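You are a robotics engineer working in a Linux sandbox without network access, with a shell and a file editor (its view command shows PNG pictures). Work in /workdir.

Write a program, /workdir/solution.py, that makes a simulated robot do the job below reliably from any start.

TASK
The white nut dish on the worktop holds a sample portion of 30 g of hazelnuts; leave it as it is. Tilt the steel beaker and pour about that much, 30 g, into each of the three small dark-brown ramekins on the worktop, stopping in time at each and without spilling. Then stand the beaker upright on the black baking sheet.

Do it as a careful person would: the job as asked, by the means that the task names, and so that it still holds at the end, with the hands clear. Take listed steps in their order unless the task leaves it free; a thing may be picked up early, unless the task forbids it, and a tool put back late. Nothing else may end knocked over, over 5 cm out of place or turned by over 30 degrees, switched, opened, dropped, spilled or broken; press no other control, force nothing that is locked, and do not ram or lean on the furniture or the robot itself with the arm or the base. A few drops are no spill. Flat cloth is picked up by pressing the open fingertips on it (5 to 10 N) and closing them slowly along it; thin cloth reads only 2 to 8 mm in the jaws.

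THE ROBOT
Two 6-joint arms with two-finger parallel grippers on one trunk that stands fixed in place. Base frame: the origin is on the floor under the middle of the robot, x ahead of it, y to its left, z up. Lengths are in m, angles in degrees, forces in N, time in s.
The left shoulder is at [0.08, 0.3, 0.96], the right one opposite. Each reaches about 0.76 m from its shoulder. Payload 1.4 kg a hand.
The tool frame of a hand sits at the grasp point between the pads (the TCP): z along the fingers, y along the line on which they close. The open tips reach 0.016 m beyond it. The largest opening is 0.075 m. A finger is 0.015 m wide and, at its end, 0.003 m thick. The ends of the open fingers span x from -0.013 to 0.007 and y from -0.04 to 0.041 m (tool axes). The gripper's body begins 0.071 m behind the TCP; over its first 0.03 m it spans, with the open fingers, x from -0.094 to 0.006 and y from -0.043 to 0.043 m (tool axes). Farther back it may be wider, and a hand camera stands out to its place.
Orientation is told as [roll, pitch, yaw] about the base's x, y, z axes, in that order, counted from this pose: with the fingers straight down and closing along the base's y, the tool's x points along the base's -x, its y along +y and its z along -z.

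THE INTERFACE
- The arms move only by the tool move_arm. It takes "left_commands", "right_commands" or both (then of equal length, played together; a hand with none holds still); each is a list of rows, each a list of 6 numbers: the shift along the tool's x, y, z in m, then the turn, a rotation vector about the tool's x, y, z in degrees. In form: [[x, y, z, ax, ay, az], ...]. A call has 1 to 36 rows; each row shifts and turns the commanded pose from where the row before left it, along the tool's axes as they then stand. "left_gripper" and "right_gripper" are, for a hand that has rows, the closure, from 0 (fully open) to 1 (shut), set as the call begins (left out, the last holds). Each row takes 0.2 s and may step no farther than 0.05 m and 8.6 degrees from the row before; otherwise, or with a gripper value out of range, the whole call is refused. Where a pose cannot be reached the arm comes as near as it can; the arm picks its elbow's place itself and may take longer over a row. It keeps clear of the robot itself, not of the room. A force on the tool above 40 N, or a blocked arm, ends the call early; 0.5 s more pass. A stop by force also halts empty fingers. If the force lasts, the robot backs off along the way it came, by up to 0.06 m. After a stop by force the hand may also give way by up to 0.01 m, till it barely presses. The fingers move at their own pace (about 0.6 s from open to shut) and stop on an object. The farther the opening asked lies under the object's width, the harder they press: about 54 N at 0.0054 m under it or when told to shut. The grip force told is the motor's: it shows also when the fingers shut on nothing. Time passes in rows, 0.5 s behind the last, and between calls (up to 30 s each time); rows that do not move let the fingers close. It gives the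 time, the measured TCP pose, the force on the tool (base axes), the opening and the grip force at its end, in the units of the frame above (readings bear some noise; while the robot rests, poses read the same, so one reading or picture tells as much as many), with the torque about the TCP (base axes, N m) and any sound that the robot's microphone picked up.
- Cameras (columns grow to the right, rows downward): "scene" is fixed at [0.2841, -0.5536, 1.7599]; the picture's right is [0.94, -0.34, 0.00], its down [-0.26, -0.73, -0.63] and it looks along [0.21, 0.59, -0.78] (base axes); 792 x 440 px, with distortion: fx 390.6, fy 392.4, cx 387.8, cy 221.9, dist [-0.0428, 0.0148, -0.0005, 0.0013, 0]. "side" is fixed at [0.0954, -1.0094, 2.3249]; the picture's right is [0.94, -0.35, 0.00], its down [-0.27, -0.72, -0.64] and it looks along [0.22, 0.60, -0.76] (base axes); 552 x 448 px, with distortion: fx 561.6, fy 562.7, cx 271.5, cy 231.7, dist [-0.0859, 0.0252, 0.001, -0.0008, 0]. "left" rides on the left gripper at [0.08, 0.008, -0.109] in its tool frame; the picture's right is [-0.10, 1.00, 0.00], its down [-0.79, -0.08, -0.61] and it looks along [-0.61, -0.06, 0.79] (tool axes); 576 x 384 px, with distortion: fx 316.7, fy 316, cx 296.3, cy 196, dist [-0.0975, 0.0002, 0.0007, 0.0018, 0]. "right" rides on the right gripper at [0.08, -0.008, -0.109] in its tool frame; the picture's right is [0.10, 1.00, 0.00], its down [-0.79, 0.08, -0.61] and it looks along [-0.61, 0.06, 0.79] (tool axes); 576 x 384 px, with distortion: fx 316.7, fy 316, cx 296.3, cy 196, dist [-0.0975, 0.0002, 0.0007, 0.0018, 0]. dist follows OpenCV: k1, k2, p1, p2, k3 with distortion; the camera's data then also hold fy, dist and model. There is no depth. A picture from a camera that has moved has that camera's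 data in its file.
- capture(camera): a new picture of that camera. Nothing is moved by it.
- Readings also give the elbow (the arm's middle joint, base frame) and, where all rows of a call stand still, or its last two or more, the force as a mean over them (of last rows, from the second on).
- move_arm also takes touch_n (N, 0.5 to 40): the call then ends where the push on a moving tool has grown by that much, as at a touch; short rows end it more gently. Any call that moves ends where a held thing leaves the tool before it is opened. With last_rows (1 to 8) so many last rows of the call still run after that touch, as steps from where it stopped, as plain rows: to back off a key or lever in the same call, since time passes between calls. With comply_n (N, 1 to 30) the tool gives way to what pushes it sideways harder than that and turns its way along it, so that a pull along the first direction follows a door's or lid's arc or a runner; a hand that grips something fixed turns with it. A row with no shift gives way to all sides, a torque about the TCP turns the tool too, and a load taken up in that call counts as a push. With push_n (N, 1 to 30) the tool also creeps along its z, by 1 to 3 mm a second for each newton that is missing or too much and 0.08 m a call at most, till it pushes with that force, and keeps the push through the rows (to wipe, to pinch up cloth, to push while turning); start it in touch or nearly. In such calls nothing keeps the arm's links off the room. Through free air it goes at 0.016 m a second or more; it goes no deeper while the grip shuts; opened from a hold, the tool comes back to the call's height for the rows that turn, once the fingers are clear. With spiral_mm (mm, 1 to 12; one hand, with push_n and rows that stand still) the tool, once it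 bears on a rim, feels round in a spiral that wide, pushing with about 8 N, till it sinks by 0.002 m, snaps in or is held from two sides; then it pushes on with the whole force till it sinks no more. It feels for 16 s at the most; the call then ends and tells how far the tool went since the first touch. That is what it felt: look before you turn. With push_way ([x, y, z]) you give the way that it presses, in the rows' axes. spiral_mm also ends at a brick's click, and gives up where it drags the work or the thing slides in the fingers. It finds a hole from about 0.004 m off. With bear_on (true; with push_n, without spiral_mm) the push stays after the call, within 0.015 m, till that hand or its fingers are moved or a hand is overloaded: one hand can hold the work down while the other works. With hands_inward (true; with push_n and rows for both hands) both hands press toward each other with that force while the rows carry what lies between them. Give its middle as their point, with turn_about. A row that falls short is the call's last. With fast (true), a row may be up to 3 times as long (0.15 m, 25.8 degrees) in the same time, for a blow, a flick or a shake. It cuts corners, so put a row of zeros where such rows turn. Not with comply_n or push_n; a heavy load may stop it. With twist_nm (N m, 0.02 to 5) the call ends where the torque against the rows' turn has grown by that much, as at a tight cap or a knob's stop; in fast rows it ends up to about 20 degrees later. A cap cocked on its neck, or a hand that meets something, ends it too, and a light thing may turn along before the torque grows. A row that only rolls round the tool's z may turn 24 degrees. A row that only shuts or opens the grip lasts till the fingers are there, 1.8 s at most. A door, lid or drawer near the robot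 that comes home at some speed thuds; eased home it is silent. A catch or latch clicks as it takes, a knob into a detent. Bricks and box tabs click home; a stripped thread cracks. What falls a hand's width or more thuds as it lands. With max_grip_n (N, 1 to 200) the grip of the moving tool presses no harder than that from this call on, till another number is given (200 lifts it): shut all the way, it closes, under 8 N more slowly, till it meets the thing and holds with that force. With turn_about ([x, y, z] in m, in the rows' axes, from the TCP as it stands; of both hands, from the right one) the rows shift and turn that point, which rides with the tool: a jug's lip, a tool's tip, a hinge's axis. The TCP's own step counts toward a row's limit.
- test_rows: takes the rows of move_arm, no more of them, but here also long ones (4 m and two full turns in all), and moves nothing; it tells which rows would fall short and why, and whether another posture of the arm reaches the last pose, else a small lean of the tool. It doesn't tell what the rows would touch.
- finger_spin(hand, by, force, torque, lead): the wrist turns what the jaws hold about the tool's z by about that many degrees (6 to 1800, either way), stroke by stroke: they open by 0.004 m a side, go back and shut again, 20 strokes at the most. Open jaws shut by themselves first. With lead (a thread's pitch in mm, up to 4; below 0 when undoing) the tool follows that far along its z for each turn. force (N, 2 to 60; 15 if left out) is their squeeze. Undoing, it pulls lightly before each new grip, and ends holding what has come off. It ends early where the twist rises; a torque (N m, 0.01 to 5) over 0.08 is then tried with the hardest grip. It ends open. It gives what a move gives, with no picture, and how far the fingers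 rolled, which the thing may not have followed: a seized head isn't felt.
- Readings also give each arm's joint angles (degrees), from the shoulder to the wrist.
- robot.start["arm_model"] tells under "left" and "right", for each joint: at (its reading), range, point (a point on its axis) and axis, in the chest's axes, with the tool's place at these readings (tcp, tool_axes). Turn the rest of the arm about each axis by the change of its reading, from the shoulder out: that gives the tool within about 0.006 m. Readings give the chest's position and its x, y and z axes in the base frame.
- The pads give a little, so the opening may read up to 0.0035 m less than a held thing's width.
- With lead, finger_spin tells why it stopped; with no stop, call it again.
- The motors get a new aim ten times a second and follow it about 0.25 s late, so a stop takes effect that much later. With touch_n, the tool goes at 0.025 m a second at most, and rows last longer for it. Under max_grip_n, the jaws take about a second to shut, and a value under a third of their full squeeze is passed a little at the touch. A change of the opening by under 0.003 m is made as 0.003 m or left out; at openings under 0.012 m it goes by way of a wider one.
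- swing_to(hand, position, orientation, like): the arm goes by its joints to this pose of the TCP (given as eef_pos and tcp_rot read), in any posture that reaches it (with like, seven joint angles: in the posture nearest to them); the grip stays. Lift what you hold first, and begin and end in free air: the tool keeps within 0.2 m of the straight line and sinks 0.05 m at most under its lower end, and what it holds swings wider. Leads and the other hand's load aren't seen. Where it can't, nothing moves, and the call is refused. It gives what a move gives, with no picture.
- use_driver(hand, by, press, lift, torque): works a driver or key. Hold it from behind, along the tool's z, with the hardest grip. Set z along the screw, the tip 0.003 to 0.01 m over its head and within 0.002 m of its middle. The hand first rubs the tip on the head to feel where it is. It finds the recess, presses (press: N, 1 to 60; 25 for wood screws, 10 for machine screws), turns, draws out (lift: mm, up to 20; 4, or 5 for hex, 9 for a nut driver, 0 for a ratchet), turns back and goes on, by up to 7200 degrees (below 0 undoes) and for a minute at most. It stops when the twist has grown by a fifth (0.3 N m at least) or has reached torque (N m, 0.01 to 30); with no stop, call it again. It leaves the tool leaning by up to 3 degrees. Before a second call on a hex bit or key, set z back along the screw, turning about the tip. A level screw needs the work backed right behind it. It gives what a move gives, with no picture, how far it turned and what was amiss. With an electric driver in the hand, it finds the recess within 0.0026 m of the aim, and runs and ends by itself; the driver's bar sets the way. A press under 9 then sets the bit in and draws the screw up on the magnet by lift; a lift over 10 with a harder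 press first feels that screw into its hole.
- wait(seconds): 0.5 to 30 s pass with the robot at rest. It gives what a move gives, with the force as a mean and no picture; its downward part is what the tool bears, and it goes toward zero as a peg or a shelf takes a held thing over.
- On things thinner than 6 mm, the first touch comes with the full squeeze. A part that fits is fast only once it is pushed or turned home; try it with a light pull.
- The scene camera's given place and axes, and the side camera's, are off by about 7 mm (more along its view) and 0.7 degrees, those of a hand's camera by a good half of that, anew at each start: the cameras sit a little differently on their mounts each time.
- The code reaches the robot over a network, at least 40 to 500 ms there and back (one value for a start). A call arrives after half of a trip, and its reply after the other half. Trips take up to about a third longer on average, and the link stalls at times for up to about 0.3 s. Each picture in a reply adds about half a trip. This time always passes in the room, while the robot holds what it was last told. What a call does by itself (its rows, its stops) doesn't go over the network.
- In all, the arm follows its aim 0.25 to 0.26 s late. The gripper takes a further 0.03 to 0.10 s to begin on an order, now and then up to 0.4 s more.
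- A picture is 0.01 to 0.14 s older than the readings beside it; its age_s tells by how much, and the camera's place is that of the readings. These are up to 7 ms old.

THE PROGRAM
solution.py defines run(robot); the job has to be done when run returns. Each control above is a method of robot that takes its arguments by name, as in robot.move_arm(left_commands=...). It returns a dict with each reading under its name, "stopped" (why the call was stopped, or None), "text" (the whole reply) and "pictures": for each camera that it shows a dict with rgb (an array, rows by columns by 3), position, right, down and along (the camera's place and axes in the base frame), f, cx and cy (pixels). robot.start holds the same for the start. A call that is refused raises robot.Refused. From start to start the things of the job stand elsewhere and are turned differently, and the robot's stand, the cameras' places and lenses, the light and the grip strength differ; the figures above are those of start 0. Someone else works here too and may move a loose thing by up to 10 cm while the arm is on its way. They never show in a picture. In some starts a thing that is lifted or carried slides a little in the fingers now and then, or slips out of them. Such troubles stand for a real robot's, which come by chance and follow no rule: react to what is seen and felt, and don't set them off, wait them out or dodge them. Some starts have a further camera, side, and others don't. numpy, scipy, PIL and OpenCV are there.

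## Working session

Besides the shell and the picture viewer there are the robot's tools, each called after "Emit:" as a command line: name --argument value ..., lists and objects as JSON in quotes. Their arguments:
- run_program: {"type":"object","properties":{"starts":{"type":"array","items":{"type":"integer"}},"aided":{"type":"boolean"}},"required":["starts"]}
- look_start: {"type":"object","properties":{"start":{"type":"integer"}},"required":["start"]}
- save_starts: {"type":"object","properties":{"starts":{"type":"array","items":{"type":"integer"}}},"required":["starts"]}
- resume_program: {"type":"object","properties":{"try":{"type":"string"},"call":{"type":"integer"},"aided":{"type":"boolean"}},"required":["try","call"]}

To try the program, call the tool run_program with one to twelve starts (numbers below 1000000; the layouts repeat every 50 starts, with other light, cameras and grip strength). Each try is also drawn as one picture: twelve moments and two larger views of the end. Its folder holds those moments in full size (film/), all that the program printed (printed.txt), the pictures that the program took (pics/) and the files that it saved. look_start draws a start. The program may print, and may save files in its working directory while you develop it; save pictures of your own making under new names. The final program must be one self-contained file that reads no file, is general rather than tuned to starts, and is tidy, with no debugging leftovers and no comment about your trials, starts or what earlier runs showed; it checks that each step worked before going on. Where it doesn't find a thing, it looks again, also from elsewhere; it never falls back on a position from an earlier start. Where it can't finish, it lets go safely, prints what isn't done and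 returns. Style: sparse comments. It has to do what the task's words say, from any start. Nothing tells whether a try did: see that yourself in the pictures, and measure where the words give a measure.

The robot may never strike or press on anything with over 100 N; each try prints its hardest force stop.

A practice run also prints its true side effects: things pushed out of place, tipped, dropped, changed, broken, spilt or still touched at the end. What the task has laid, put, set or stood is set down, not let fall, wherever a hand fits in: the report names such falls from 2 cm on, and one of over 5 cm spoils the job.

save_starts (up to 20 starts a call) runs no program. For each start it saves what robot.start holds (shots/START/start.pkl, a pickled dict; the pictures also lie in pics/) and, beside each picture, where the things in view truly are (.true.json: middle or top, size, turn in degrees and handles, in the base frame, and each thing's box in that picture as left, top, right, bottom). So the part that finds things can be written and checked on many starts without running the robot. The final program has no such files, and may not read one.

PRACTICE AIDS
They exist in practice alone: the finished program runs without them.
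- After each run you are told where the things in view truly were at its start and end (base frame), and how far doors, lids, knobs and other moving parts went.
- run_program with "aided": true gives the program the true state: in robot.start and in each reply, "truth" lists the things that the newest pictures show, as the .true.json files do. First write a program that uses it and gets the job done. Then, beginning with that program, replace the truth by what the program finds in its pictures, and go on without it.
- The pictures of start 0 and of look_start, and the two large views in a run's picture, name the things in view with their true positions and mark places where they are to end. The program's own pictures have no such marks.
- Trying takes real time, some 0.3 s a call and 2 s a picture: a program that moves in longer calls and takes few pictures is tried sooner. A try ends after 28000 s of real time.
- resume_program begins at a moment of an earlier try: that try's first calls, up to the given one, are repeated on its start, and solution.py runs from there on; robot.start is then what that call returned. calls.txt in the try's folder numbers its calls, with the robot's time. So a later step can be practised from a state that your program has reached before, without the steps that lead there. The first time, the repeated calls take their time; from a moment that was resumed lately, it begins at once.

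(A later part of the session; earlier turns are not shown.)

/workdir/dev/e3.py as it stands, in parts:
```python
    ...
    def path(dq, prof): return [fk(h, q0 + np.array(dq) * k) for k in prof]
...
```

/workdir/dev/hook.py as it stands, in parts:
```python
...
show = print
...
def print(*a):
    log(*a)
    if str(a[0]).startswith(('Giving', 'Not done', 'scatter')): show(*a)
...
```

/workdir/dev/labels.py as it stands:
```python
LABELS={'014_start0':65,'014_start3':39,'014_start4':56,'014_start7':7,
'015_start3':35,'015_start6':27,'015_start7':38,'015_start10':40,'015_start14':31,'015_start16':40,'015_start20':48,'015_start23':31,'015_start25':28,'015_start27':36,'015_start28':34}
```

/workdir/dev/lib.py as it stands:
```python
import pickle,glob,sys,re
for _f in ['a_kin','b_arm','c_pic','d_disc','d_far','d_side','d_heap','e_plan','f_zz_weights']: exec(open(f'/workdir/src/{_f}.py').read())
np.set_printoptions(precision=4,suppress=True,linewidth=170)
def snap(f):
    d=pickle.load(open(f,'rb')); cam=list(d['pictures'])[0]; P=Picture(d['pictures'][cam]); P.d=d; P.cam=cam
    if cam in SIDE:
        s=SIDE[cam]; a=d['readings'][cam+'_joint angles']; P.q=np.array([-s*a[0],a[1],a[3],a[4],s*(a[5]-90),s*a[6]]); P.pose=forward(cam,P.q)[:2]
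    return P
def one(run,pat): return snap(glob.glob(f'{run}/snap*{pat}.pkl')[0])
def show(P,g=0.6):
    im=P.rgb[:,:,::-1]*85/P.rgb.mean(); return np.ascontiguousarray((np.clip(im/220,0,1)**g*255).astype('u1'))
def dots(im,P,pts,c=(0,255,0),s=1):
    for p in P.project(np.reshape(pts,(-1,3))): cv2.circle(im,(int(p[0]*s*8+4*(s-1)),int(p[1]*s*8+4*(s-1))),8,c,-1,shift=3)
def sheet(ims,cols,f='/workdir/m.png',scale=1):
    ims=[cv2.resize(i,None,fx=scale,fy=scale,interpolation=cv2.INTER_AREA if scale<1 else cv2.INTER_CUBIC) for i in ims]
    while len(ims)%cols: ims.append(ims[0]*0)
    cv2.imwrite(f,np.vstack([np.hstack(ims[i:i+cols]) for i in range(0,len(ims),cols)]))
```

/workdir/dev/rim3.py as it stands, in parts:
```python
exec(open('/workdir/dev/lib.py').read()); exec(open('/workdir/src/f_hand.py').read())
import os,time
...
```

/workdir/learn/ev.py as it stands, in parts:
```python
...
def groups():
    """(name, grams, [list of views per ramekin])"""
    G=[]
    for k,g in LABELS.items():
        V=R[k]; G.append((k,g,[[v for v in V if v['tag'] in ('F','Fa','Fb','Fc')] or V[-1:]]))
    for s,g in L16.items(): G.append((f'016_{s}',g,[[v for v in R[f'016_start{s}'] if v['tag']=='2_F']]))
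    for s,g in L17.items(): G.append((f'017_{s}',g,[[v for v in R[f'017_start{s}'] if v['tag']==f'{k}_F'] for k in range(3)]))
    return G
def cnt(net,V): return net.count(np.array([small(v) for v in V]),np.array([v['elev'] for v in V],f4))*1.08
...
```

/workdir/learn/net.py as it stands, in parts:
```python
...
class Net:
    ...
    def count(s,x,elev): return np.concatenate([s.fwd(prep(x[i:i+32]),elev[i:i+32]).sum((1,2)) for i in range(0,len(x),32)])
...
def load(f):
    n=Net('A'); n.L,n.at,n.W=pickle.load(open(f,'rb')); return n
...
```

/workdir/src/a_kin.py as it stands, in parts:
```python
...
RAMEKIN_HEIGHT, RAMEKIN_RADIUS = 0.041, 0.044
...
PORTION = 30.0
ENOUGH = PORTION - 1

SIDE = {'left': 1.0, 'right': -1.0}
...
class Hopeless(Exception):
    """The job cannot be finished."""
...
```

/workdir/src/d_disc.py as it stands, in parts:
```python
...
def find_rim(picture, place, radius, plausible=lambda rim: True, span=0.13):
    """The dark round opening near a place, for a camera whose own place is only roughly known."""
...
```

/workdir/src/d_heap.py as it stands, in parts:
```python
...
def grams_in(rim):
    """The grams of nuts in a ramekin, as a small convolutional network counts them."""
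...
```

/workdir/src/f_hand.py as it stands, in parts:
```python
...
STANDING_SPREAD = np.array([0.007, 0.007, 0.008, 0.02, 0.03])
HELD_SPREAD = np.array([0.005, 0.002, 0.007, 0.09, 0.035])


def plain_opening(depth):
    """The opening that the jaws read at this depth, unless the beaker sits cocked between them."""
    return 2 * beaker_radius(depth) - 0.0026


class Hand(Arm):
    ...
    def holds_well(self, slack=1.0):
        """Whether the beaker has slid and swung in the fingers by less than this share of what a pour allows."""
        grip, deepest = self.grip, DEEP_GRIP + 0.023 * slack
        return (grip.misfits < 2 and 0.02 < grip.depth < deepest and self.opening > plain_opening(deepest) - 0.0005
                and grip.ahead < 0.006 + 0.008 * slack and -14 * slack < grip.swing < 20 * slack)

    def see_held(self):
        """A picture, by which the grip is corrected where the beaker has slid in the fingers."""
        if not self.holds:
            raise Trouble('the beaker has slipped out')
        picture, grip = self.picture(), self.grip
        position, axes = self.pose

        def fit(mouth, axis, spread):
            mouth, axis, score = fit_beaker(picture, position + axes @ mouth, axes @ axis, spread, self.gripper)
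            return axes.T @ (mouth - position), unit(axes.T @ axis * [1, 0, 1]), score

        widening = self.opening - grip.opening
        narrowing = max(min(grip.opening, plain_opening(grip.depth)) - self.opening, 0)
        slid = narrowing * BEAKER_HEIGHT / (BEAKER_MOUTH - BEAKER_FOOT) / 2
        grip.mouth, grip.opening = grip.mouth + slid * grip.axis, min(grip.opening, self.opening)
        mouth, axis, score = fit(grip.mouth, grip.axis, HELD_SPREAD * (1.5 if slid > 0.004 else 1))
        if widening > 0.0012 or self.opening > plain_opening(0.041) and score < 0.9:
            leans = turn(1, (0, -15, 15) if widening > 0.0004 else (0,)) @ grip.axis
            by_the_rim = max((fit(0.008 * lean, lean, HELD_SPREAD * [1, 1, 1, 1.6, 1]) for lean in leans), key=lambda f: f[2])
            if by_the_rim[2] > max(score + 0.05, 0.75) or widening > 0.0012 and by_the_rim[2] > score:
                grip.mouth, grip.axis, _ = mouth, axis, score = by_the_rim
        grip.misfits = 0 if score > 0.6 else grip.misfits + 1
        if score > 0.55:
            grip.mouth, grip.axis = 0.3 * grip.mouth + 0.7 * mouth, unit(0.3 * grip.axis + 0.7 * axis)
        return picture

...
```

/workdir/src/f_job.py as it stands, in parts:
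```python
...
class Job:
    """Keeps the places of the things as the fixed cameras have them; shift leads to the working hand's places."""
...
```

```bash
cd /workdir; cat learn/ev.py learn/cache.py learn/build.py learn/net.py; cat learn/train.py
```

```text
import sys; sys.path.insert(0,'/workdir/learn')
from net import *; from real import *
exec(open('/workdir/dev/labels.py').read())
L16={6:27,10:32,14:24,16:34,20:34,25:36,28:33}; L17={4:189,20:102,6:86,10:92,14:74,16:105,25:73,28:86,38:106,32:73}
R=runs()
def groups():
    """(name, grams, [list of views per ramekin])"""
    G=[]
    for k,g in LABELS.items():
        V=R[k]; G.append((k,g,[[v for v in V if v['tag'] in ('F','Fa','Fb','Fc')] or V[-1:]]))
    for s,g in L16.items(): G.append((f'016_{s}',g,[[v for v in R[f'016_start{s}'] if v['tag']=='2_F']]))
    for s,g in L17.items(): G.append((f'017_{s}',g,[[v for v in R[f'017_start{s}'] if v['tag']==f'{k}_F'] for k in range(3)]))
    return G
def cnt(net,V): return net.count(np.array([small(v) for v in V]),np.array([v['elev'] for v in V],f4))*1.08
if __name__=='__main__':
    nets=[load(f) for f in sys.argv[1:]]; np.set_printoptions(precision=1,suppress=True,linewidth=170); E=[]
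    for name,g,parts in groups():
        c=[[cnt(n,p) for p in parts] for n in nets]; tot=[sum(x.mean() for x in cc) for cc in c]
        print(name,g,np.array(tot),'|',*c[0]); 
        if g<120: E.append(np.array(tot)/g)
    print(np.mean(E,0).round(3).tolist(),np.std(E,0).round(3).tolist())
    V=[v for k in R for v in R[k] if re.search('empty|E',v['tag'])]
    for n in nets: c=cnt(n,V); print('empty',np.percentile(c,[0,5,50,95,100]))
"""cache.py part parts pattern... : counter views of runs -> runs/*/bowls.pkl"""
import os; os.environ['OPENBLAS_NUM_THREADS']='1'
exec(open('/workdir/dev/lib.py').read()); cv2.setNumThreads(1)
part,parts=int(sys.argv[1]),int(sys.argv[2])
dirs=[(d,p.endswith('!')) for p in sys.argv[3:] for d in sorted(glob.glob('/workdir/runs/%s*'%p.rstrip('!')))]
for d,firsts in dirs[part::parts]:
    out=[]
    for f in sorted(glob.glob(d+'/snap_*.pkl')):
        m=re.search(r'snap_(\d+)_(left|right)_([012])_(first|t[\d.]*)\.pkl',f)
        if not m or firsts and (m[4]!='first' or any(v['k']==int(m[3]) for v in out)): continue
        P=snap(f); e=np.array(P.d['extra']); r=find_rim(P,e,RAMEKIN_RADIUS,span=.06)
        if r is None or r.quality<.7: continue
        I=bowl_view(r); out.append(dict(n=int(m[1]),hand=m[2],k=int(m[3]),tag=m[4],call=P.d['call'],q=r.quality,off=np.linalg.norm(r.place-e),nan=np.isnan(I[20:-20,20:-20]).any(),shape=r.shape.copy(),
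            x=cv2.resize(np.nan_to_num(I,nan=.1).astype('f4'),(64,64),interpolation=cv2.INTER_AREA).astype('f2'),big=cv2.resize(np.nan_to_num(I,nan=.6).astype('f4'),(88,88),interpolation=cv2.INTER_AREA).astype('f2') if m[4]=='first' else None,
            elev=np.degrees(np.arcsin(unit(P.eye-r.place)[2])),dist=np.linalg.norm(P.eye-r.place),old=grams_in(r)))
    pickle.dump(out,open(d+'/bowls.pkl','wb'))
"""build.py net.pkl gain -> src/d_heap.py and src/f_zz_weights.py"""
import sys,base64,textwrap; sys.path.insert(0,'/workdir/learn')
from net import *
net=load(sys.argv[1]); gain=float(sys.argv[2]); L=list(net.L)+[(1,1,1,1)]; W=[w.astype('f8') for w in net.W]; W[-2]*=.25*1.08*gain; W[-1]*=.25*1.08*gain
out=[];layers=[]
for i,(k,s,d,o) in enumerate(L):
    w=W[2*i].reshape(k,k,-1,o).transpose(2,0,1,3).reshape(-1,o); a=np.vstack([w,W[2*i+1]])
    if i<len(L)-1:   # equalise channels, fold into the next layer
        c=np.abs(a).max(0); c=np.maximum(c/c.max(),.05); a=a/c
        kn=L[i+1][0]; nx=W[2*i+2].reshape(kn*kn,-1,L[i+1][3]); nx[:,:o]*=c[:,None]; W[2*i+2]=nx.reshape(-1,L[i+1][3])
    sc=float('%.4g'%(np.abs(a).max()*1.001)); out.append(np.rint(a/sc*127).astype('i1').ravel()); layers.append((k,s,d,o,sc))
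txt=base64.b85encode(np.concatenate(out).tobytes()).decode()
open('/workdir/src/d_heap.py','w').write(open('/workdir/learn/heap_head.py').read().replace('number == 2','number == %d'%net.at))
open('/workdir/src/f_zz_weights.py','w').write('\n\n# The nut counter: kernel size, stride, dilation, outputs and weight scale of each layer, then the weights as bytes.\n\nNET_LAYERS = (\n'+''.join('    %r,\n'%(l,) for l in layers)+')\nNET_WEIGHTS = """\n'+'\n'.join(txt[i:i+120] for i in range(0,len(txt),120))+'\n"""\n')
import os; os.environ.setdefault('OPENBLAS_NUM_THREADS','1')
import numpy as np, cv2, pickle
from numpy.lib.stride_tricks import as_strided
cv2.setNumThreads(1); f4=np.float32
U,V=np.meshgrid(*[(np.arange(64)+.5)/32-1]*2); MASK=(np.hypot(U,V)<.94)[...,None].astype(f4)
MIX=np.array([[.4,1.,0.],[.4,-1.,.7],[.2,0.,-.7]],f4)
def prep(x): return (np.log((np.maximum(x,0)+.03)/.15).astype(f4)@MIX)*MASK
def cols(x,k,s,d):
    p=(d*(k-1)+1-s)//2; x=np.pad(x,((0,0),(p,p),(p,p),(0,0))); b,h,w,c=x.shape; o=(h-d*(k-1)-1)//s+1; t=x.strides
    return as_strided(x,(b,o,o,k,k,c),(t[0],t[1]*s,t[2]*s,t[1]*d,t[2]*d,t[3])).reshape(b*o*o,k*k*c),o
def uncols(gy,W,shape,k,s,d):
    b,h,w,c=shape; p=(d*(k-1)+1-s)//2; o=gy.shape[1]
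    if s==1: 
        C,_=cols(gy,k,1,d); return (C@W.reshape(k,k,c,-1)[::-1,::-1].transpose(0,1,3,2).reshape(-1,c)).reshape(shape)
    G=np.zeros((b,h+2*p,w+2*p,c),f4); g2=gy.reshape(-1,gy.shape[-1]); W=W.reshape(k,k,c,-1)
    for i in range(k):
        for j in range(k): G[:,i*d:i*d+o*s:s,j*d:j*d+o*s:s]+=(g2@W[i,j].T).reshape(b,o,o,c)
    return G[:,p:p+h,p:p+w]
u16,v16=np.meshgrid(*[(np.arange(16)+.5)/8-1]*2)
ARCH={'A':[(4,2,1,12),(4,2,1,20),(3,1,1,20),(3,1,2,16),(3,1,3,12)],'B':[(4,2,1,16),(3,1,1,16),(4,2,1,24),(3,1,1,24),(3,1,2,24),(3,1,3,16)]}
class Net:
    def __init__(s,arch,seed=0):
        g=np.random.default_rng(seed); s.L=ARCH[arch]; s.at=[i for i,l in enumerate(s.L) if l[1]==2][-1]+1; s.W=[]; c=3
        for i,(k,_,_,o) in enumerate(s.L):
            c+=3*(i==s.at); s.W+=[(g.normal(size=(k*k*c,o))*np.sqrt(1.8/(k*k*c))).astype(f4),np.zeros(o,f4)]; c=o
        s.W+=[(g.normal(size=(c,1))*.05).astype(f4),np.zeros(1,f4)]
    def fwd(s,x,elev):
        s.keep=[]; b=len(x)
        for i,(k,st,d,o) in enumerate(s.L):
            if i==s.at: x=np.concatenate([x,np.stack(np.broadcast_arrays(u16,v16,((elev-50)/10)[:,None,None]),-1).astype(f4)],-1)
            C,n=cols(x,k,st,d); y=C@s.W[2*i]; y+=s.W[2*i+1]; m=np.where(y>0,f4(1),f4(.1)); y*=m; s.keep.append((C,x.shape,m)); x=y.reshape(b,n,n,o)
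        s.top=x; return ((x@s.W[-2])[...,0]+s.W[-1])*f4(.25)
    def back(s,gd):
        gd=gd*f4(.25); G=[None]*len(s.W); G[-2]=s.top.reshape(-1,s.top.shape[-1]).T@gd.reshape(-1,1); G[-1]=gd.sum()[None]; gy=gd[...,None]*s.W[-2][:,0]
        for i in range(len(s.L))[::-1]:
            C,shape,m=s.keep[i]; k,st,d,o=s.L[i]; g=gy.reshape(-1,o)*m; G[2*i]=C.T@g; G[2*i+1]=g.sum(0)
            if i:
                gy=uncols(g.reshape(gy.shape),s.W[2*i],shape,k,st,d)
                if i==s.at: gy=gy[...,:-3]
        return G
    def count(s,x,elev): return np.concatenate([s.fwd(prep(x[i:i+32]),elev[i:i+32]).sum((1,2)) for i in range(0,len(x),32)])
    def save(s,f): pickle.dump((s.L,s.at,s.W),open(f,'wb'))
def load(f):
    n=Net('A'); n.L,n.at,n.W=pickle.load(open(f,'rb')); return n
class Adam:
    def __init__(s,W): s.m=[0*w for w in W]; s.v=[0*w for w in W]; s.t=0; s.norm=None
    def step(s,W,G,lr,wd=.02):
        s.t+=1; n=np.sqrt(sum((g*g).sum() for g in G)); s.norm=n if s.norm is None else .98*s.norm+.02*min(n,2*s.norm); k=min(1,2*s.norm/n)
        for w,g,m,v in zip(W,G,s.m,s.v):
            g=g*k; m+=.1*(g-m); v+=.005*(g*g-v); w-=(lr*(m/(1-.9**s.t)/(np.sqrt(v/(1-.995**s.t))+1e-8)+wd*w)).astype(f4)
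import sys,time,glob; sys.path.insert(0,'/workdir/learn')
from net import *
class Data:
    def __init__(s,seeds):
        s.X=[np.load(f'/workdir/learn/x{k}.npy',mmap_mode='r') for k in seeds]; Z=[np.load(f'/workdir/learn/y{k}.npz') for k in seeds]; s.D=[z['D'] for z in Z]; s.Y=[z['Y'] for z in Z]
        g=np.random.default_rng(0); z=g.normal(size=(600,64,3)).astype(f4)*.6+g.normal(size=(600,64,1)).astype(f4)*.8; z=np.tile(z,(1,1,1))
        s.noise=cv2.GaussianBlur(g.normal(size=(700,700,3)).astype(f4)*.6+g.normal(size=(700,700,1)).astype(f4)*.8,(0,0),.55)*1.7; s.lut=((np.arange(256)/255)**2*2.6).astype(f4)
    def grain(s,g,x,level):
        for im in x:
            i,j=g.integers(0,636,2); im+=s.noise[i:i+64,j:j+64]*f4(level*np.exp(g.normal()*.55))+f4(g.normal()*.003+.002)
        return x
    def batch(s,g,b,test=False):
        k=0 if test else g.integers(len(s.X)); i=np.arange(test-1,test-1+b) if test else np.sort(g.integers(1000,len(s.Y[k]),b))
        x=s.lut[s.X[k][i]]; D=s.D[k][i].astype(f4); Y=s.Y[k][i]
        if not test:
            f=g.random(b)<.12; x[f]=x[f,:,::-1]; D[f]=D[f,:,::-1]; x*=np.exp(g.normal(size=(b,1,1,1))*.07+g.normal(size=(b,1,1,3))*.03).astype(f4)
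        return s.grain(g,x,.0048),Y[:,1]+g.normal(size=b).astype(f4)*3,Y[:,0],D
def synth_grad(d,n,D,wd):
    e=d.sum((1,2))-n; sc=1+n/16; return (2*wd*(d-D)/np.sqrt(sc)[:,None,None]+(np.clip(e/sc,-1.5,1.5)/sc)[:,None,None]).astype(f4)
def test(net,data):
    g=np.random.default_rng(0); x,el,n,_=data.batch(g,1000,1); e=net.count(x,el)-n; m=(n>24)&(n<40)
    return 'synth 25-39: bias %.2f sd %.2f | <8: %.2f'%(e[m].mean(),e[m].std(),np.sqrt(np.mean(e[n<8]**2)))
if __name__=='__main__':
    arch,steps,out=sys.argv[1],int(sys.argv[2]),sys.argv[3]; data=Data([int(a) for a in sys.argv[4].split(',')]); net=load(arch) if arch.endswith('.pkl') else Net(arch); opt=Adam(net.W); g=np.random.default_rng(steps); t=time.time(); b=16
    print(sum(w.size for w in net.W),'weights')
    for it in range(steps):
        x,el,n,D=data.batch(g,b); d=net.fwd(prep(x),el); f=it/steps
        opt.step(net.W,net.back(synth_grad(d,n,D,6*(1-.7*f))/b),2e-3*min(1,(it+1)/300)*(.01+.99*(1-f)))
        if (it+1)%(steps//10)==0: print(it+1,int(time.time()-t),test(net,data),flush=True); net.save(out)
```

```bash
cd /workdir; python - <<'EOF'
s=open('src/f_hand.py').read()
old=s[s.index("        return (grip.misfits < 2 and"):s.index("    def see_held")]
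new='''        return (grip.misfits < 2 and 0.02 < grip.depth < deepest and grip.ahead < 0.006 + 0.008 * slack
                and plain_opening(deepest) - 0.0005 < self.opening < grip.opening + SLID_TO_RIM
                and -14 * slack < grip.swing < 20 * slack)

'''
s=s.replace(old,new).replace("widening > 0.0012","widening > SLID_TO_RIM").replace("widening > 0.0004","widening > SLID_TO_RIM / 3")
s=s.replace("HELD_SPREAD = np.array([0.005, 0.002, 0.007, 0.09, 0.035])\n","HELD_SPREAD = np.array([0.005, 0.002, 0.007, 0.09, 0.035])\nSLID_TO_RIM = 0.0012  # the jaws widen by more than this when the tapered beaker slides down between them\n")
open('src/f_hand.py','w').write(s)
EOF
grep -h "^fill" runs/03[345]*/log.txt | awk '{print $(NF-6),$(NF-5)}' | head -5
ls runs/03[345]*/bowls.pkl | wc -l; cat learn/real.py; cat learn/cmp2.py | head -40; tail -1 learn/c.log; pgrep -a python
```

```text
86.9:37 o64.0
91.4:36 o64.0
91.4:36 o63.7
98.8:38 o59.4
95:7 o59.1
34
import glob,pickle,re,os,numpy as np,cv2
def small(v): return cv2.resize(np.nan_to_num(v['I'].astype('f4')/v['w'],nan=.1).astype('f4'),(64,64),interpolation=cv2.INTER_AREA)
def runs(pat='0'):
    return {r.split('/')[-2]:pickle.load(open(r,'rb')) for r in sorted(glob.glob(f'/workdir/runs/{pat}*/views.pkl'))}
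def empties():
    out=[]
    for name,V in runs().items():
        for tag in sorted({v['tag'] for v in V if re.search('empty|E',v['tag'])}):
            W=[v for v in V if v['tag']==tag]; I=np.mean([v['I'].astype('f4')/v['w'] for v in W],0)
            if np.isnan(I[np.hypot(*np.meshgrid(*[np.linspace(-1,1,177)]*2))<.95]).any() or W[0]['q']<.85 or not .19<W[0]['dist']<.26: continue
            out.append((cv2.resize(np.nan_to_num(I,nan=.6).astype('f4'),(88,88),interpolation=cv2.INTER_AREA),W[0]['elev'],name,tag))
    return out
if __name__=='__main__':
    E=empties(); pickle.dump(E,open('/workdir/learn/empties.pkl','wb')); print(len(E))
    X=[cv2.putText(np.ascontiguousarray((np.clip(e[0]/.8,0,1)**.6*255).astype('u1')[...,::-1]),e[2][1:3]+'_'+e[2][9:]+e[3][0],(0,10),0,.35,(255,0,0)) for e in E]
    while len(X)%17: X.append(X[0]*0)
    cv2.imwrite('/workdir/m.png',np.vstack([np.hstack(X[i:i+17]) for i in range(0,len(X),17)]))
import sys,glob; sys.path.insert(0,'/workdir/learn')
from synth import *
def tile(x,t):
    i=cv2.resize(np.ascontiguousarray((np.clip(np.nan_to_num(x)[...,::-1]/.5,0,1)**.55*255).astype('u1')),(166,166),interpolation=cv2.INTER_CUBIC); cv2.putText(i,t,(2,14),0,.5,(255,0,0),2); return i
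g=np.random.default_rng(int(sys.argv[1])); H=pickle.load(open('/workdir/learn/heaps1.pkl','rb')); V=[w for f in sorted(glob.glob('/workdir/runs/03[34]*/bowls.pkl')) for w in pickle.load(open(f,'rb'))]; rows=[]
for hand,az,lo,hi in (('right',175,27,31),('left',319,27,31),('right',175,12,18)):
    W=[w for w in V if w['hand']==hand and lo<w['old']<hi]; hs=[h for h in H if lo<len(h)*.99<hi]
    rows.append(np.hstack([tile(W[i]['x'].astype(f4),'real') for i in g.choice(len(W),9)])); rows.append(np.hstack([tile(noisy(g,sample(g,hs[i],.4,az)[0]),'s%d'%len(hs[i])) for i in g.choice(len(hs),9)]))
cv2.imwrite('/workdir/m.png',np.vstack(rows))
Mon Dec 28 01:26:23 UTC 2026
```

```bash
cd /workdir; cat > learn/ev2.py <<'EOF'
import sys; sys.path.insert(0,'/workdir/learn')
from ev import *
T={'035_start37':84,'035_start62':101,'035_start85':82,'035_start36':92,'035_start122':75,'035_start83':82,'035_start103':89,'035_start76':79,'034_start84':86,'034_start14':71}
N={'035_start37':{0:32,2:36},'035_start62':{1:36,2:32},'035_start85':{0:31,2:29},'035_start36':{1:39,2:31},'035_start122':{1:30,2:27},'035_start83':{1:26,2:33},'035_start103':{1:33,2:34},'035_start76':{1:30,2:26},'034_start14':{1:27,2:23},'034_start84':{1:30,2:34}}
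nets=[load(f) for f in sys.argv[1:]]; np.set_printoptions(precision=1,suppress=True,linewidth=170)
def c2(n,V): return n.count(np.array([v['x'] for v in V],f4),np.array([v['elev'] for v in V],f4))
E=[];P=[]
for name,g in T.items():
    V=pickle.load(open(f'/workdir/runs/{name}/bowls.pkl','rb')); parts=[]
    for k in range(3):
        W=[v for v in V if v['k']==k]; parts.append([v for v in W if v['tag']==W[-1]['tag'] and v['n']>W[-1]['n']-4])
    c=np.array([[c2(n,p).mean() for p in parts] for n in nets]); E.append(g/c.sum(1)); print(name,g,parts[0][0]['hand'][0],parts[1][0]['hand'][0],parts[2][0]['hand'][0],*c,N[name],(E[-1]*100).round())
    for k,m in N[name].items(): P.append(m/c[:,k])
print('g/out',np.mean(E,0).round(3).tolist(),(np.std(E,0)/np.mean(E,0)).round(3).tolist()); print('nuts/out',np.mean(P,0).round(3).tolist(),(np.std(P,0)/np.mean(P,0)).round(3).tolist())
E=[]
for name,g,parts in groups():
    parts=[[v for v in p if v['elev']<53] for p in parts]
    if not all(parts) or g>120: continue
    tot=np.array([sum(cnt(n,p).mean()/1.08 for p in parts) for n in nets]); E.append(g/tot); print(name,g,tot,(100*g/tot).round(),round(parts[0][0]['elev']))
print('g/out',np.mean(E,0).round(3).tolist(),(np.std(E,0)/np.mean(E,0)).round(3).tolist())
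EOF
python learn/ev2.py learn/b.pkl learn/c.pkl
```

```text
035_start37 84 r r r [28.3 25.3 23.2] [32.8 27.7 27.9] {0: 32, 2: 36} [109.  95.]
035_start62 101 r l l [30.6 24.6 24.5] [36.6 31.2 31.1] {1: 36, 2: 32} [127. 102.]
035_start85 82 r r l [23.8 24.1 24.9] [28.8 28.8 28.8] {0: 31, 2: 29} [113.  95.]
035_start36 92 r r l [27.5 28.6 29.7] [28.1 36.9 33.2] {1: 39, 2: 31} [107.  94.]
035_start122 75 l r l [23.3 24.7 23.2] [27.2 28.9 25.1] {1: 30, 2: 27} [105.  92.]
035_start83 82 r r r [23.8 23.9 23.4] [27.  26.9 26.8] {1: 26, 2: 33} [115. 102.]
035_start103 89 r r r [27.  25.  23.2] [29.1 29.  31. ] {1: 33, 2: 34} [118. 100.]
035_start76 79 l l l [24.7 24.3 23.2] [29.2 30.6 25.4] {1: 30, 2: 26} [109.  93.]
034_start84 86 r r r [23.5 23.6 27.7] [27.9 28.9 31.3] {1: 30, 2: 34} [115.  98.]
034_start14 71 r r r [20.8 22.7 22.2] [24.4 25.2 26.2] {1: 27, 2: 23} [108.  94.]
g/out [1.1269999742507935, 0.9639999866485596] [0.05400000140070915, 0.035999998450279236]
nuts/out [1.253000020980835, 1.0570000410079956] [0.11299999803304672, 0.08900000154972076]
014_start0 65 [46.7 56.5] [139. 115.] 50
014_start3 39 [26.  31.7] [150. 123.] 49
014_start4 56 [39.  50.4] [144. 111.] 52
014_start7 7 [6.6 8.9] [107.  79.] 50
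015_start3 35 [27.3 34.1] [128. 103.] 48
015_start6 27 [25.4 29.8] [106.  91.] 48
015_start7 38 [32.1 38.4] [118.  99.] 48
015_start10 40 [29.1 33.9] [137. 118.] 47
015_start14 31 [27.2 33.9] [114.  91.] 45
015_start16 40 [32.1 38.5] [125. 104.] 47
015_start20 48 [36.4 45.3] [132. 106.] 48
015_start23 31 [22.7 27.3] [136. 113.] 47
015_start25 28 [21.1 25.6] [133. 109.] 47
015_start27 36 [28.5 34.5] [126. 104.] 48
015_start28 34 [29.  32.6] [117. 104.] 45
016_6 27 [22.7 27.8] [119.  97.] 47
016_10 32 [24.4 29.9] [131. 107.] 46
016_14 24 [20.4 22.8] [118. 105.] 44
016_16 34 [28.2 34.1] [120. 100.] 47
016_20 34 [24.3 28.7] [140. 118.] 46
016_25 36 [27.8 34.4] [130. 105.] 45
016_28 33 [22.2 26.6] [149. 124.] 45
017_20 102 [79.8 98. ] [128. 104.] 46
017_6 86 [74.6 89.8] [115.  96.] 47
017_10 92 [71.6 82.8] [129. 111.] 46
017_14 74 [62.1 71.8] [119. 103.] 47
017_16 105 [ 89.9 104.3] [117. 101.] 47
017_25 73 [57.8 70.1] [126. 104.] 49
017_28 86 [68.9 85.5] [125. 101.] 46
017_38 106 [ 88.5 104.7] [120. 101.] 49
017_32 73 [60.4 72.5] [121. 101.] 46
g/out [1.2640000581741333, 1.0479999780654907] [0.0860000029206276, 0.08900000154972076]
```

```bash
cd /workdir; cat dev/w2.py dev/scatter.py; cat dev/labels.py; ls runs/035_start37 | head -20; ls runs | tail -30
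```

```text
def AFTER(spy, job):
    if not job.holder and job.ramekins is not None and not job.unfilled and spy.calls < 235:
        spy.tag = 'end'; spy.capture(camera='scene'); show('weighing', job.grams.round(1), job.grams.sum().round(1))
        job.left.leave(); scatter_all(spy, job.ramekins + job.shift)


def scatter_all(robot, places):
    """practice only: empties the ramekins one by one with the left hand, to count what they held"""
    h = 'left'; A = Arm(robot, h); A.take(robot.last); A.restart()
    places = [np.array(p[:2]) for p in places]; x = min(p[0] for p in places) + 0.07
    order = sorted(range(len(places)), key=lambda k: np.hypot(*(places[k] - [.06, .3])))
    for n, k in enumerate(order):
        rim = at_height(places[k], TOP + RAMEKIN_HEIGHT)
        A.load = 0; A.go(READY, looking_posture(h, None, rim, 0.24), closure=0.55); robot.tag = 'grab%d' % k
        r = find_rim(A.picture(), rim, RAMEKIN_RADIUS)
        if r is None: print('scatter: not found', k); continue
        rim = r.place; hd = bearing(h, rim)
        for pitch in (45, 40, 35, 30):
            R = hand_axes(hd, pitch); wall = rim + 0.04 * R[:, 1] - 0.008 * UP
            if joint_room(inverse(h, wall + .04 * UP, R)) > 0: break
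        A.go(inverse(h, wall + .1 * UP, R), inverse(h, wall + .04 * UP, R)); A.settle(); A.go(inverse(h, wall, R), stride=.015); A.follow([A.q] * 3, closure=1.0)
        A.load = .15; held = A.opening
        try:
            A.go(inverse(h, wall + .14 * UP - .04 * R[:, 2], R), stride=.03)
            def at(y, p, roll, z=1.13): return inverse(h, np.array([x, y, z]), hand_axes(bearing(h, [x, y]), p, -roll))
            if n:
                y0 = (0.60, 0.26)[n - 1]
                A.go(at(y0, pitch - 15, 0), at(y0, pitch - 25, 45))
                A.go(at(y0 - .05, pitch - 32, 75), at(y0 - .13, pitch - 45, 110), at(y0 - .16, -17, 116), stride=.02, angle=6); A.follow([A.q] * 4)
                A.go(at(y0 - .16, 10, 0, 1.2))
            A.go(inverse(h, np.array([.06, .72, 1.14]), hand_axes(90, 40)))
            A.go(np.array([90, 20, 40, -55, 0, 0.])); A.go(np.array([90, 20, 70, 50, 0, 0.])); A.follow([A.q] * 3, closure=0.0)
            if n:
                A.load = 0; t = np.array([x, y0 - .13, TOP]); eye, cam = camera_mount(h)
                for p in (110, 100, 90, 80, 70):
                    R = hand_axes(bearing(h, t), p); q = inverse(h, t - R @ (eye + .33 * unit(np.array([0, -.25, 1]) @ cam)), R)
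                    if joint_room(q) > 0: break
                A.go(q); robot.tag = 'count%d' % k; robot.extra = t; A.picture()
        except Trouble as e: print('scatter', k, e)
        if not .001 < held < .02: print('scatter: bad grip', k, held)
LABELS={'014_start0':65,'014_start3':39,'014_start4':56,'014_start7':7,
'015_start3':35,'015_start6':27,'015_start7':38,'015_start10':40,'015_start14':31,'015_start16':40,'015_start20':48,'015_start23':31,'015_start25':28,'015_start27':36,'015_start28':34}
bowls.pkl
calls.txt
film
film.png
log.txt
pics
printed.txt
snap_001_scene_far.pkl
snap_002_side_far.pkl
snap_003_right_beaker.pkl
snap_004_right_standing.pkl
snap_005_right_lift.pkl
snap_006_right_2_first.pkl
snap_007_right_2_t83.pkl
snap_008_right_2_t85.pkl
snap_009_right_2_t87.pkl
snap_010_right_2_t87.pkl
snap_011_right_2_t88.9.pkl
snap_012_right_2_t90.7.pkl
snap_013_right_2_t89.1.pkl
033_start3
033_start60
033_start83
033_start84
033_start85
033_start86
034_start104
034_start106
034_start121
034_start122
034_start129
034_start131
034_start14
034_start3
034_start36
034_start84
034_start85
034_start86
035_start103
035_start117
035_start122
035_start36
035_start37
035_start39
035_start57
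035_start62
035_start69
035_start76
035_start83
035_start85
```

```bash
cd /workdir; cat > learn/ev3.py <<'EOF'
import sys; sys.path.insert(0,'/workdir/learn')
from net import *; import glob,itertools
nets=[load(f) for f in sys.argv[1:]]; G=[1.127,.964]; np.set_printoptions(precision=1,suppress=True,linewidth=200)
rep=[];emp=[];neg=[];rat=[];el=[]
for f in sorted(glob.glob('/workdir/runs/03[345]*/bowls.pkl')):
    V=pickle.load(open(f,'rb'))
    if not V: continue
    c=np.array([n.count(np.array([v['x'] for v in V],f4),np.array([v['elev'] for v in V],f4))*g for n,g in zip(nets,G)]).T
    seen=set()
    for i,v in enumerate(V):
        if v['k'] not in seen: emp.append(c[i]); seen.add(v['k'])
        if i and V[i-1]['k']==v['k'] and V[i-1]['n']==v['n']-1:
            if v['call']==V[i-1]['call']+1: rep.append(c[i]-c[i-1])
            else: neg.append(c[i]-c[i-1])
        if 20<c[i].mean()<36: rat.append((v['hand']=='left',c[i,1]/c[i,0],v['elev']))
    if '035' in f and len(V)<45: print(f[14:-10],' '.join('%d:%.0f/%.0f'%(v['k'],*x) for v,x in zip(V,c)))
print('repeat sd',np.std(rep,0)/1.414,'empty',np.percentile(emp,[5,50,95,100],0).T,'neg',np.percentile(neg,[1,5,20,50],0).T)
rat=np.array(rat); print([(rat[rat[:,0]==k,1].mean(),rat[rat[:,0]==k,1].std(),np.percentile(rat[rat[:,0]==k,2],[5,50,95])) for k in (0,1)])
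EOF
python learn/ev3.py learn/b.pkl learn/c.pkl
```

```text
035_start103 0:0/0 0:0/0 0:0/0 0:4/3 0:7/6 0:8/8 0:14/14 0:13/14 0:18/17 0:19/21 0:20/21 0:25/26 0:26/25 0:26/27 0:26/27 0:26/27 0:30/28 2:0/-0 2:0/-0 2:0/-0 2:1/1 2:2/2 2:7/6 2:8/8 2:16/15 2:17/16 2:20/18 2:22/24 2:26/30 2:26/30 2:26/30 1:-0/-0 1:6/5 1:7/7 1:10/9 1:11/10 1:18/19 1:16/16 1:17/17 1:28/28 1:28/28
035_start37 2:0/0 2:1/0 2:0/0 2:5/5 2:5/4 2:6/6 2:14/15 2:16/17 2:19/19 2:18/18 2:18/18 2:22/23 2:24/26 2:23/25 2:23/23 2:22/23 2:24/25 2:25/25 2:25/26 2:31/32 1:0/0 1:0/0 1:1/2 1:8/8 1:17/15 1:18/17 1:20/19 1:24/21 1:23/21 1:29/27 1:28/26 0:0/0 0:0/-0 0:0/0 0:5/5 0:6/6 0:14/13 0:14/13 0:20/19 0:21/22 0:22/21 0:23/21 0:21/23 0:32/32
repeat sd [0.7 0.7] empty [[-0.1  0.1  0.7  1.2]
 [-0.1  0.   0.3  0.5]] neg [[-2.5 -1.1 -0.1  1. ]
 [-2.5 -1.2 -0.1  0.9]]
[(np.float64(1.00358299252696), np.float64(0.06665011720118773), array([38.6, 45.2, 47.1])), (np.float64(1.003146132323104), np.float64(0.0638375340498506), array([44.1, 45.8, 47.3]))]
```

```bash
cd /workdir; python learn/build.py learn/c.pkl 0.907; sed -i 's/^ENOUGH = PORTION - 1$/ENOUGH = PORTION - 3  # the last dose overshoots/' src/a_kin.py
cat > dev/w3.py <<'EOF'
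def BEFORE(spy):
    global survey
    real = survey
    def blind(pictures):
        r = real(pictures[len([n for n in ('scene', 'side') if n in spy.start['pictures']]):] or pictures)
        if len(pictures) <= len([n for n in ('scene', 'side') if n in spy.start['pictures']]):
            show('fixed', np.round(r[0], 3).tolist(), np.round(r[1], 3), r[2].middle.round(3)); return [], None, None
        show('hand', len(pictures), np.round(r[0], 3).tolist(), r[1] if r[1] is None else np.round(r[1], 3), r[2] and r[2].middle.round(3))
        return r
    survey = blind
    def stop(j): raise Hopeless('test end')
    Job.step = stop
EOF
cat dev/mk.sh; dev/mk.sh dev/hook.py dev/w1.py dev/w3.py; python - <<'EOF'
exec(open('/workdir/dev/lib.py').read())
for f in sorted(glob.glob('runs/035_start37/snap_*_0_t*.pkl'))[-4:]:
    P=snap(f); print(grams_in(find_rim(P,np.array(P.d['extra']),RAMEKIN_RADIUS)))
EOF
cat dev/smoke.py | head -30
```

```text
#!/bin/bash
cd /workdir; cat src/[a-f]_*.py "$@" > solution.py; python -c "exec(open('solution.py').read())" && echo built
built
21.483904943259613
21.824663622461387
22.904862341334468
32.28945016010308
"""runs solution.py against an ideal arm and the pictures of an earlier run, only to catch plain programming errors"""
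import sys,os,glob,pickle,numpy as np
run=sys.argv[1]; S={}; exec(open('/workdir/solution.py').read(),S); os.makedirs('/tmp/smoke',exist_ok=True); os.chdir('/tmp/smoke')
for f in glob.glob('*'): os.remove(f)
from scipy.spatial.transform import Rotation
class R:
    class Refused(Exception): pass
    def __init__(s):
        s.start=pickle.load(open('/workdir/shots/%d/start.pkl'%(int(run.split('start')[1])%50),'rb')); s.t=s.start['truth']=pickle.load(open(sorted(glob.glob(f'/workdir/runs/{run}/snap_*'))[0],'rb')).get('truth') or []
        s.fs=sorted(glob.glob(f'/workdir/runs/{run}/snap_*'),key=lambda f:int(f.split('snap_')[1].split('_')[0])); s.st={k:v for k,v in s.start.items() if k not in('pictures','truth')}; s.n=0
        s.pose={h:S['forward'](h,S['Arm'](s,h).measured)[:2] for h in('left','right')}
    def reply(s):
        s.n+=1
        if s.n>int(sys.argv[2]): print('smoke: enough'); os._exit(0)
        for h,(p,A) in s.pose.items():
            S['LEAST_BEND']=5; q=S['inverse'](h,p,A); S['LEAST_BEND']=20; g=S['SIDE'][h]; s.st[h+'_joint angles']=[-g*q[0],q[1],0,q[2],q[3],90+g*q[4],g*q[5]]
        return dict(s.st,stopped=None,text='',pictures={})
    def move_arm(s,**a):
        for h in s.pose:
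            for r in a.get(h+'_commands',[]): p,A=s.pose[h]; s.pose[h]=p+A@r[:3],A@Rotation.from_rotvec(r[3:],degrees=True).as_matrix()
            if h+'_gripper' in a: s.st[h+'_opening']=.0635 if a[h+'_gripper']>.9 else .075
        return s.reply()
    def wait(s,**a): return s.reply()
    def swing_to(s,**a): return s.reply()
    def capture(s,camera):
        s.reply(); f=next((f for f in s.fs if '_%s_'%camera in f),None)
        if f is None: return dict(pictures={camera:s.start['pictures'][camera]},truth=s.t)
        s.fs.remove(f); d=pickle.load(open(f,'rb')); return dict(pictures=d['pictures'],truth=d.get('truth') or [])
S['run'](R()); print('smoke: ended')
```

Emit:
run_program --starts '[1,9,22,37]' --aided true

```text
start 1: the program ran to its end; ended at 55 s after 24 calls; force stops 0; side effects: none; picture: runs/036_start1/film.png
truly, at the start (base frame, m): steel beaker middle [0.709, -0.105, 0.983], turned 147.0 degrees; ramekin middle [0.484, 0.067, 0.941], turned 107.0 degrees; ramekin middle [0.643, 0.257, 0.941], turned -47.0 degrees; ramekin middle [0.674, 0.101, 0.941], turned 160.0 degrees; small baking sheet middle [0.611, -0.32, 0.93], turned 88.0 degrees; bowl cupboard drawer middle [0.649, 0.3, 0.792], slid to 0.0 (shut 0.0, open 0.41); food box cupboard drawer middle [0.65, -0.215, 0.793], slid to 0.0 (shut 0.0, open 0.41)
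truly, at the end (base frame, m): steel beaker middle [0.709, -0.105, 0.983], turned 147.0 degrees; ramekin middle [0.484, 0.067, 0.941], turned 107.0 degrees; ramekin middle [0.643, 0.257, 0.941], turned -47.0 degrees; ramekin middle [0.674, 0.101, 0.941], turned 160.0 degrees; small baking sheet middle [0.611, -0.32, 0.93], turned 88.0 degrees
truly, parts that move: bowl cupboard drawer slides from 0 (shut) to 410 (open) mm: 0 at the start, 0 to 0 on the way, 0 at the end; food box cupboard drawer slides from 0 (shut) to 410 (open) mm: 0 at the start, 0 to 0 on the way, 0 at the end; lid turns from 0 (shut) to 82 (open) degrees: -0 at the start, -0 to -0 on the way, -0 at the end
fixed [[0.474, 0.072], [0.632, 0.263], [0.665, 0.106], [0.783, 0.142]] [ 0.699 -0.095] [ 0.605 -0.305]
hand 3 [] [ 0.734 -0.091] None
hand 4 [[0.635, 0.137]] [ 0.734 -0.091] None
hand 5 [[0.635, 0.137]] [ 0.734 -0.091] None
hand 6 [[0.644, 0.133]] [ 0.734 -0.091] None
hand 7 [[0.644, 0.133]] [ 0.734 -0.091] None
Giving up: the beaker, the three ramekins and the sheet were not all found.
Not done: 3 of the ramekins lack their portion.
Not done: the beaker is not known to stand on the baking sheet.
 c24 t55 real 110

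start 9: the program ran to its end; ended at 62 s after 24 calls; force stops 0; side effects: none; picture: runs/036_start9/film.png
truly, at the start (base frame, m): steel beaker middle [0.638, 0.026, 0.983], turned -137.0 degrees; ramekin middle [0.511, 0.049, 0.941], turned -54.0 degrees; ramekin middle [0.492, 0.228, 0.941], turned 50.0 degrees; ramekin middle [0.625, 0.181, 0.941], turned 11.0 degrees; small baking sheet middle [0.6, -0.206, 0.929], turned -174.0 degrees; bowl cupboard drawer middle [0.599, 0.35, 0.792], slid to 0.0 (shut 0.0, open 0.41); food box cupboard drawer middle [0.6, -0.165, 0.793], slid to 0.0 (shut 0.0, open 0.41)
truly, at the end (base frame, m): steel beaker middle [0.638, 0.026, 0.983], turned -137.0 degrees; ramekin middle [0.511, 0.049, 0.941], turned -54.0 degrees; ramekin middle [0.492, 0.228, 0.941], turned 50.0 degrees; ramekin middle [0.625, 0.181, 0.941], turned 11.0 degrees; small baking sheet middle [0.6, -0.206, 0.929], turned -174.0 degrees; bowl cupboard drawer middle [0.599, 0.35, 0.792], slid to 0.0 (shut 0.0, open 0.41)
truly, parts that move: bowl cupboard drawer slides from 0 (shut) to 410 (open) mm: 0 at the start, 0 to 0 on the way, 0 at the end; food box cupboard drawer slides from 0 (shut) to 410 (open) mm: 0 at the start, 0 to 0 on the way, 0 at the end; lid turns from 0 (shut) to 82 (open) degrees: -0 at the start, -0 to -0 on the way, -0 at the end
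fixed [[0.486, 0.226], [0.506, 0.047], [0.617, 0.179]] [0.632 0.024] [ 0.595 -0.21 ]
hand 3 [] None [ 0.58  -0.225]
hand 4 [[0.488, 0.227], [0.626, 0.185]] None [ 0.58  -0.225]
hand 5 [[0.488, 0.227], [0.626, 0.185]] None [ 0.58  -0.225]
hand 6 [[0.488, 0.227], [0.626, 0.185]] None [ 0.58  -0.225]
hand 7 [[0.488, 0.227], [0.626, 0.185]] None [ 0.58  -0.225]
Giving up: the beaker, the three ramekins and the sheet were not all found.
Not done: 3 of the ramekins lack their portion.
Not done: the beaker is not known to stand on the baking sheet.
 c24 t62 real 120

start 22: the program ran to its end; ended at 59 s after 24 calls; force stops 0; side effects: none; picture: runs/036_start22/film.png
truly, at the start (base frame, m): steel beaker middle [0.681, -0.069, 0.983], turned -28.0 degrees; ramekin middle [0.485, 0.091, 0.941], turned 23.0 degrees; ramekin middle [0.503, 0.297, 0.941], turned 80.0 degrees; ramekin middle [0.621, 0.154, 0.941], turned -120.0 degrees; small baking sheet middle [0.614, -0.307, 0.929], turned -177.0 degrees; bowl cupboard drawer middle [0.599, 0.3, 0.792], slid to 0.0 (shut 0.0, open 0.41); food box cupboard drawer middle [0.6, -0.215, 0.793], slid to 0.0 (shut 0.0, open 0.41)
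truly, at the end (base frame, m): steel beaker middle [0.681, -0.069, 0.983], turned -28.0 degrees; ramekin middle [0.485, 0.091, 0.941], turned 23.0 degrees; ramekin middle [0.503, 0.297, 0.941], turned 80.0 degrees; ramekin middle [0.621, 0.154, 0.941], turned -120.0 degrees; small baking sheet middle [0.614, -0.307, 0.929], turned -177.0 degrees; bowl cupboard drawer middle [0.599, 0.3, 0.792], slid to 0.0 (shut 0.0, open 0.41); food box cupboard drawer middle [0.6, -0.215, 0.793], slid to 0.0 (shut 0.0, open 0.41)
truly, parts that move: bowl cupboard drawer slides from 0 (shut) to 410 (open) mm: 0 at the start, 0 to 0 on the way, 0 at the end; food box cupboard drawer slides from 0 (shut) to 410 (open) mm: 0 at the start, 0 to 0 on the way, 0 at the end; lid turns from 0 (shut) to 82 (open) degrees: -0 at the start, -0 to -0 on the way, -0 at the end
fixed [[0.488, 0.087], [0.506, 0.297], [0.624, 0.154]] [ 0.685 -0.069] [ 0.62 -0.31]
hand 3 [] None None
hand 4 [[0.632, 0.14], [0.515, 0.29]] None None
hand 5 [[0.632, 0.14], [0.515, 0.29]] None None
hand 6 [[0.63, 0.152], [0.515, 0.29]] [0.581 0.203] None
hand 7 [[0.63, 0.152], [0.515, 0.29]] [0.581 0.203] None
Giving up: the beaker, the three ramekins and the sheet were not all found.
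Not done: 3 of the ramekins lack their portion.
Not done: the beaker is not known to stand on the baking sheet.
 c24 t59 real 117

start 37: the program ran to its end; ended at 57 s after 24 calls; force stops 0; side effects: none; picture: runs/036_start37/film.png
truly, at the start (base frame, m): steel beaker middle [0.69, 0.0, 0.983], turned -105.0 degrees; ramekin middle [0.481, 0.055, 0.941], turned -122.0 degrees; ramekin middle [0.447, 0.27, 0.941], turned -90.0 degrees; ramekin middle [0.608, 0.142, 0.941], turned 0.0 degrees; small baking sheet middle [0.536, -0.25, 0.93], turned 35.0 degrees; bowl cupboard drawer middle [0.599, 0.35, 0.792], slid to 0.0 (shut 0.0, open 0.41); food box cupboard drawer middle [0.6, -0.165, 0.793], slid to 0.0 (shut 0.0, open 0.41)
truly, at the end (base frame, m): steel beaker middle [0.69, 0.0, 0.983], turned -105.0 degrees; ramekin middle [0.481, 0.055, 0.941], turned -122.0 degrees; ramekin middle [0.447, 0.27, 0.941], turned -90.0 degrees; ramekin middle [0.608, 0.142, 0.941], turned 0.0 degrees; small baking sheet middle [0.536, -0.25, 0.93], turned 35.0 degrees; bowl cupboard drawer middle [0.599, 0.35, 0.792], slid to 0.0 (shut 0.0, open 0.41)
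truly, parts that move: bowl cupboard drawer slides from 0 (shut) to 410 (open) mm: 0 at the start, 0 to 0 on the way, 0 at the end; food box cupboard drawer slides from 0 (shut) to 410 (open) mm: 0 at the start, 0 to 0 on the way, 0 at the end
fixed [[0.471, 0.068], [0.437, 0.285], [0.598, 0.158], [0.739, 0.189]] [0.683 0.014] [ 0.53 -0.24]
hand 3 [] None [ 0.535 -0.25 ]
hand 4 [[0.449, 0.266], [0.62, 0.137]] None [ 0.535 -0.25 ]
hand 5 [[0.449, 0.266], [0.62, 0.137]] None [ 0.535 -0.25 ]
hand 6 [[0.616, 0.137], [0.449, 0.266]] [0.559 0.195] [ 0.535 -0.25 ]
hand 7 [[0.616, 0.137], [0.449, 0.266]] [0.559 0.195] [ 0.535 -0.25 ]
Giving up: the beaker, the three ramekins and the sheet were not all found.
Not done: 3 of the ramekins lack their portion.
Not done: the beaker is not known to stand on the baking sheet.
 c24 t57 real 112
```

```bash
cd /workdir; python - <<'EOF'
exec(open('/workdir/dev/lib.py').read())
ims=[]
for s in (1,9,22,37):
    for f in sorted(glob.glob(f'runs/036_start{s}/snap_*_*_far.pkl')):
        P=snap(f)
        if P.cam in SIDE: ims.append(show(P)); print(f[-22:],P.eye.round(2),P.axes[2].round(2))
sheet(ims,5,scale=.6)
EOF
```

```text
snap_003_right_far.pkl [ 0.37 -0.38  1.29] [ 0.52  0.74 -0.43]
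/snap_004_left_far.pkl [0.33 0.38 1.29] [ 0.5  -0.75 -0.43]
snap_005_right_far.pkl [ 0.24 -0.47  1.29] [ 0.76  0.5  -0.41]
/snap_006_left_far.pkl [0.49 0.34 1.29] [ 0.51 -0.75 -0.42]
snap_007_right_far.pkl [ 0.47 -0.44  1.29] [ 0.67  0.61 -0.42]
snap_003_right_far.pkl [ 0.36 -0.37  1.29] [ 0.51  0.74 -0.43]
/snap_004_left_far.pkl [0.33 0.38 1.29] [ 0.5  -0.75 -0.43]
snap_005_right_far.pkl [ 0.23 -0.47  1.29] [ 0.76  0.5  -0.42]
/snap_006_left_far.pkl [0.49 0.34 1.29] [ 0.51 -0.75 -0.42]
snap_007_right_far.pkl [ 0.47 -0.44  1.29] [ 0.67  0.61 -0.43]
snap_003_right_far.pkl [ 0.36 -0.37  1.29] [ 0.52  0.74 -0.43]
/snap_004_left_far.pkl [0.33 0.38 1.29] [ 0.5  -0.75 -0.43]
snap_005_right_far.pkl [ 0.24 -0.47  1.29] [ 0.76  0.5  -0.42]
/snap_006_left_far.pkl [0.49 0.34 1.29] [ 0.51 -0.76 -0.41]
snap_007_right_far.pkl [ 0.47 -0.44  1.29] [ 0.67  0.61 -0.42]
snap_003_right_far.pkl [ 0.36 -0.37  1.29] [ 0.51  0.74 -0.43]
/snap_004_left_far.pkl [0.33 0.38 1.29] [ 0.5  -0.75 -0.43]
snap_005_right_far.pkl [ 0.24 -0.47  1.29] [ 0.76  0.5  -0.42]
/snap_006_left_far.pkl [0.49 0.34 1.29] [ 0.5  -0.76 -0.42]
snap_007_right_far.pkl [ 0.47 -0.44  1.29] [ 0.67  0.61 -0.42]
```

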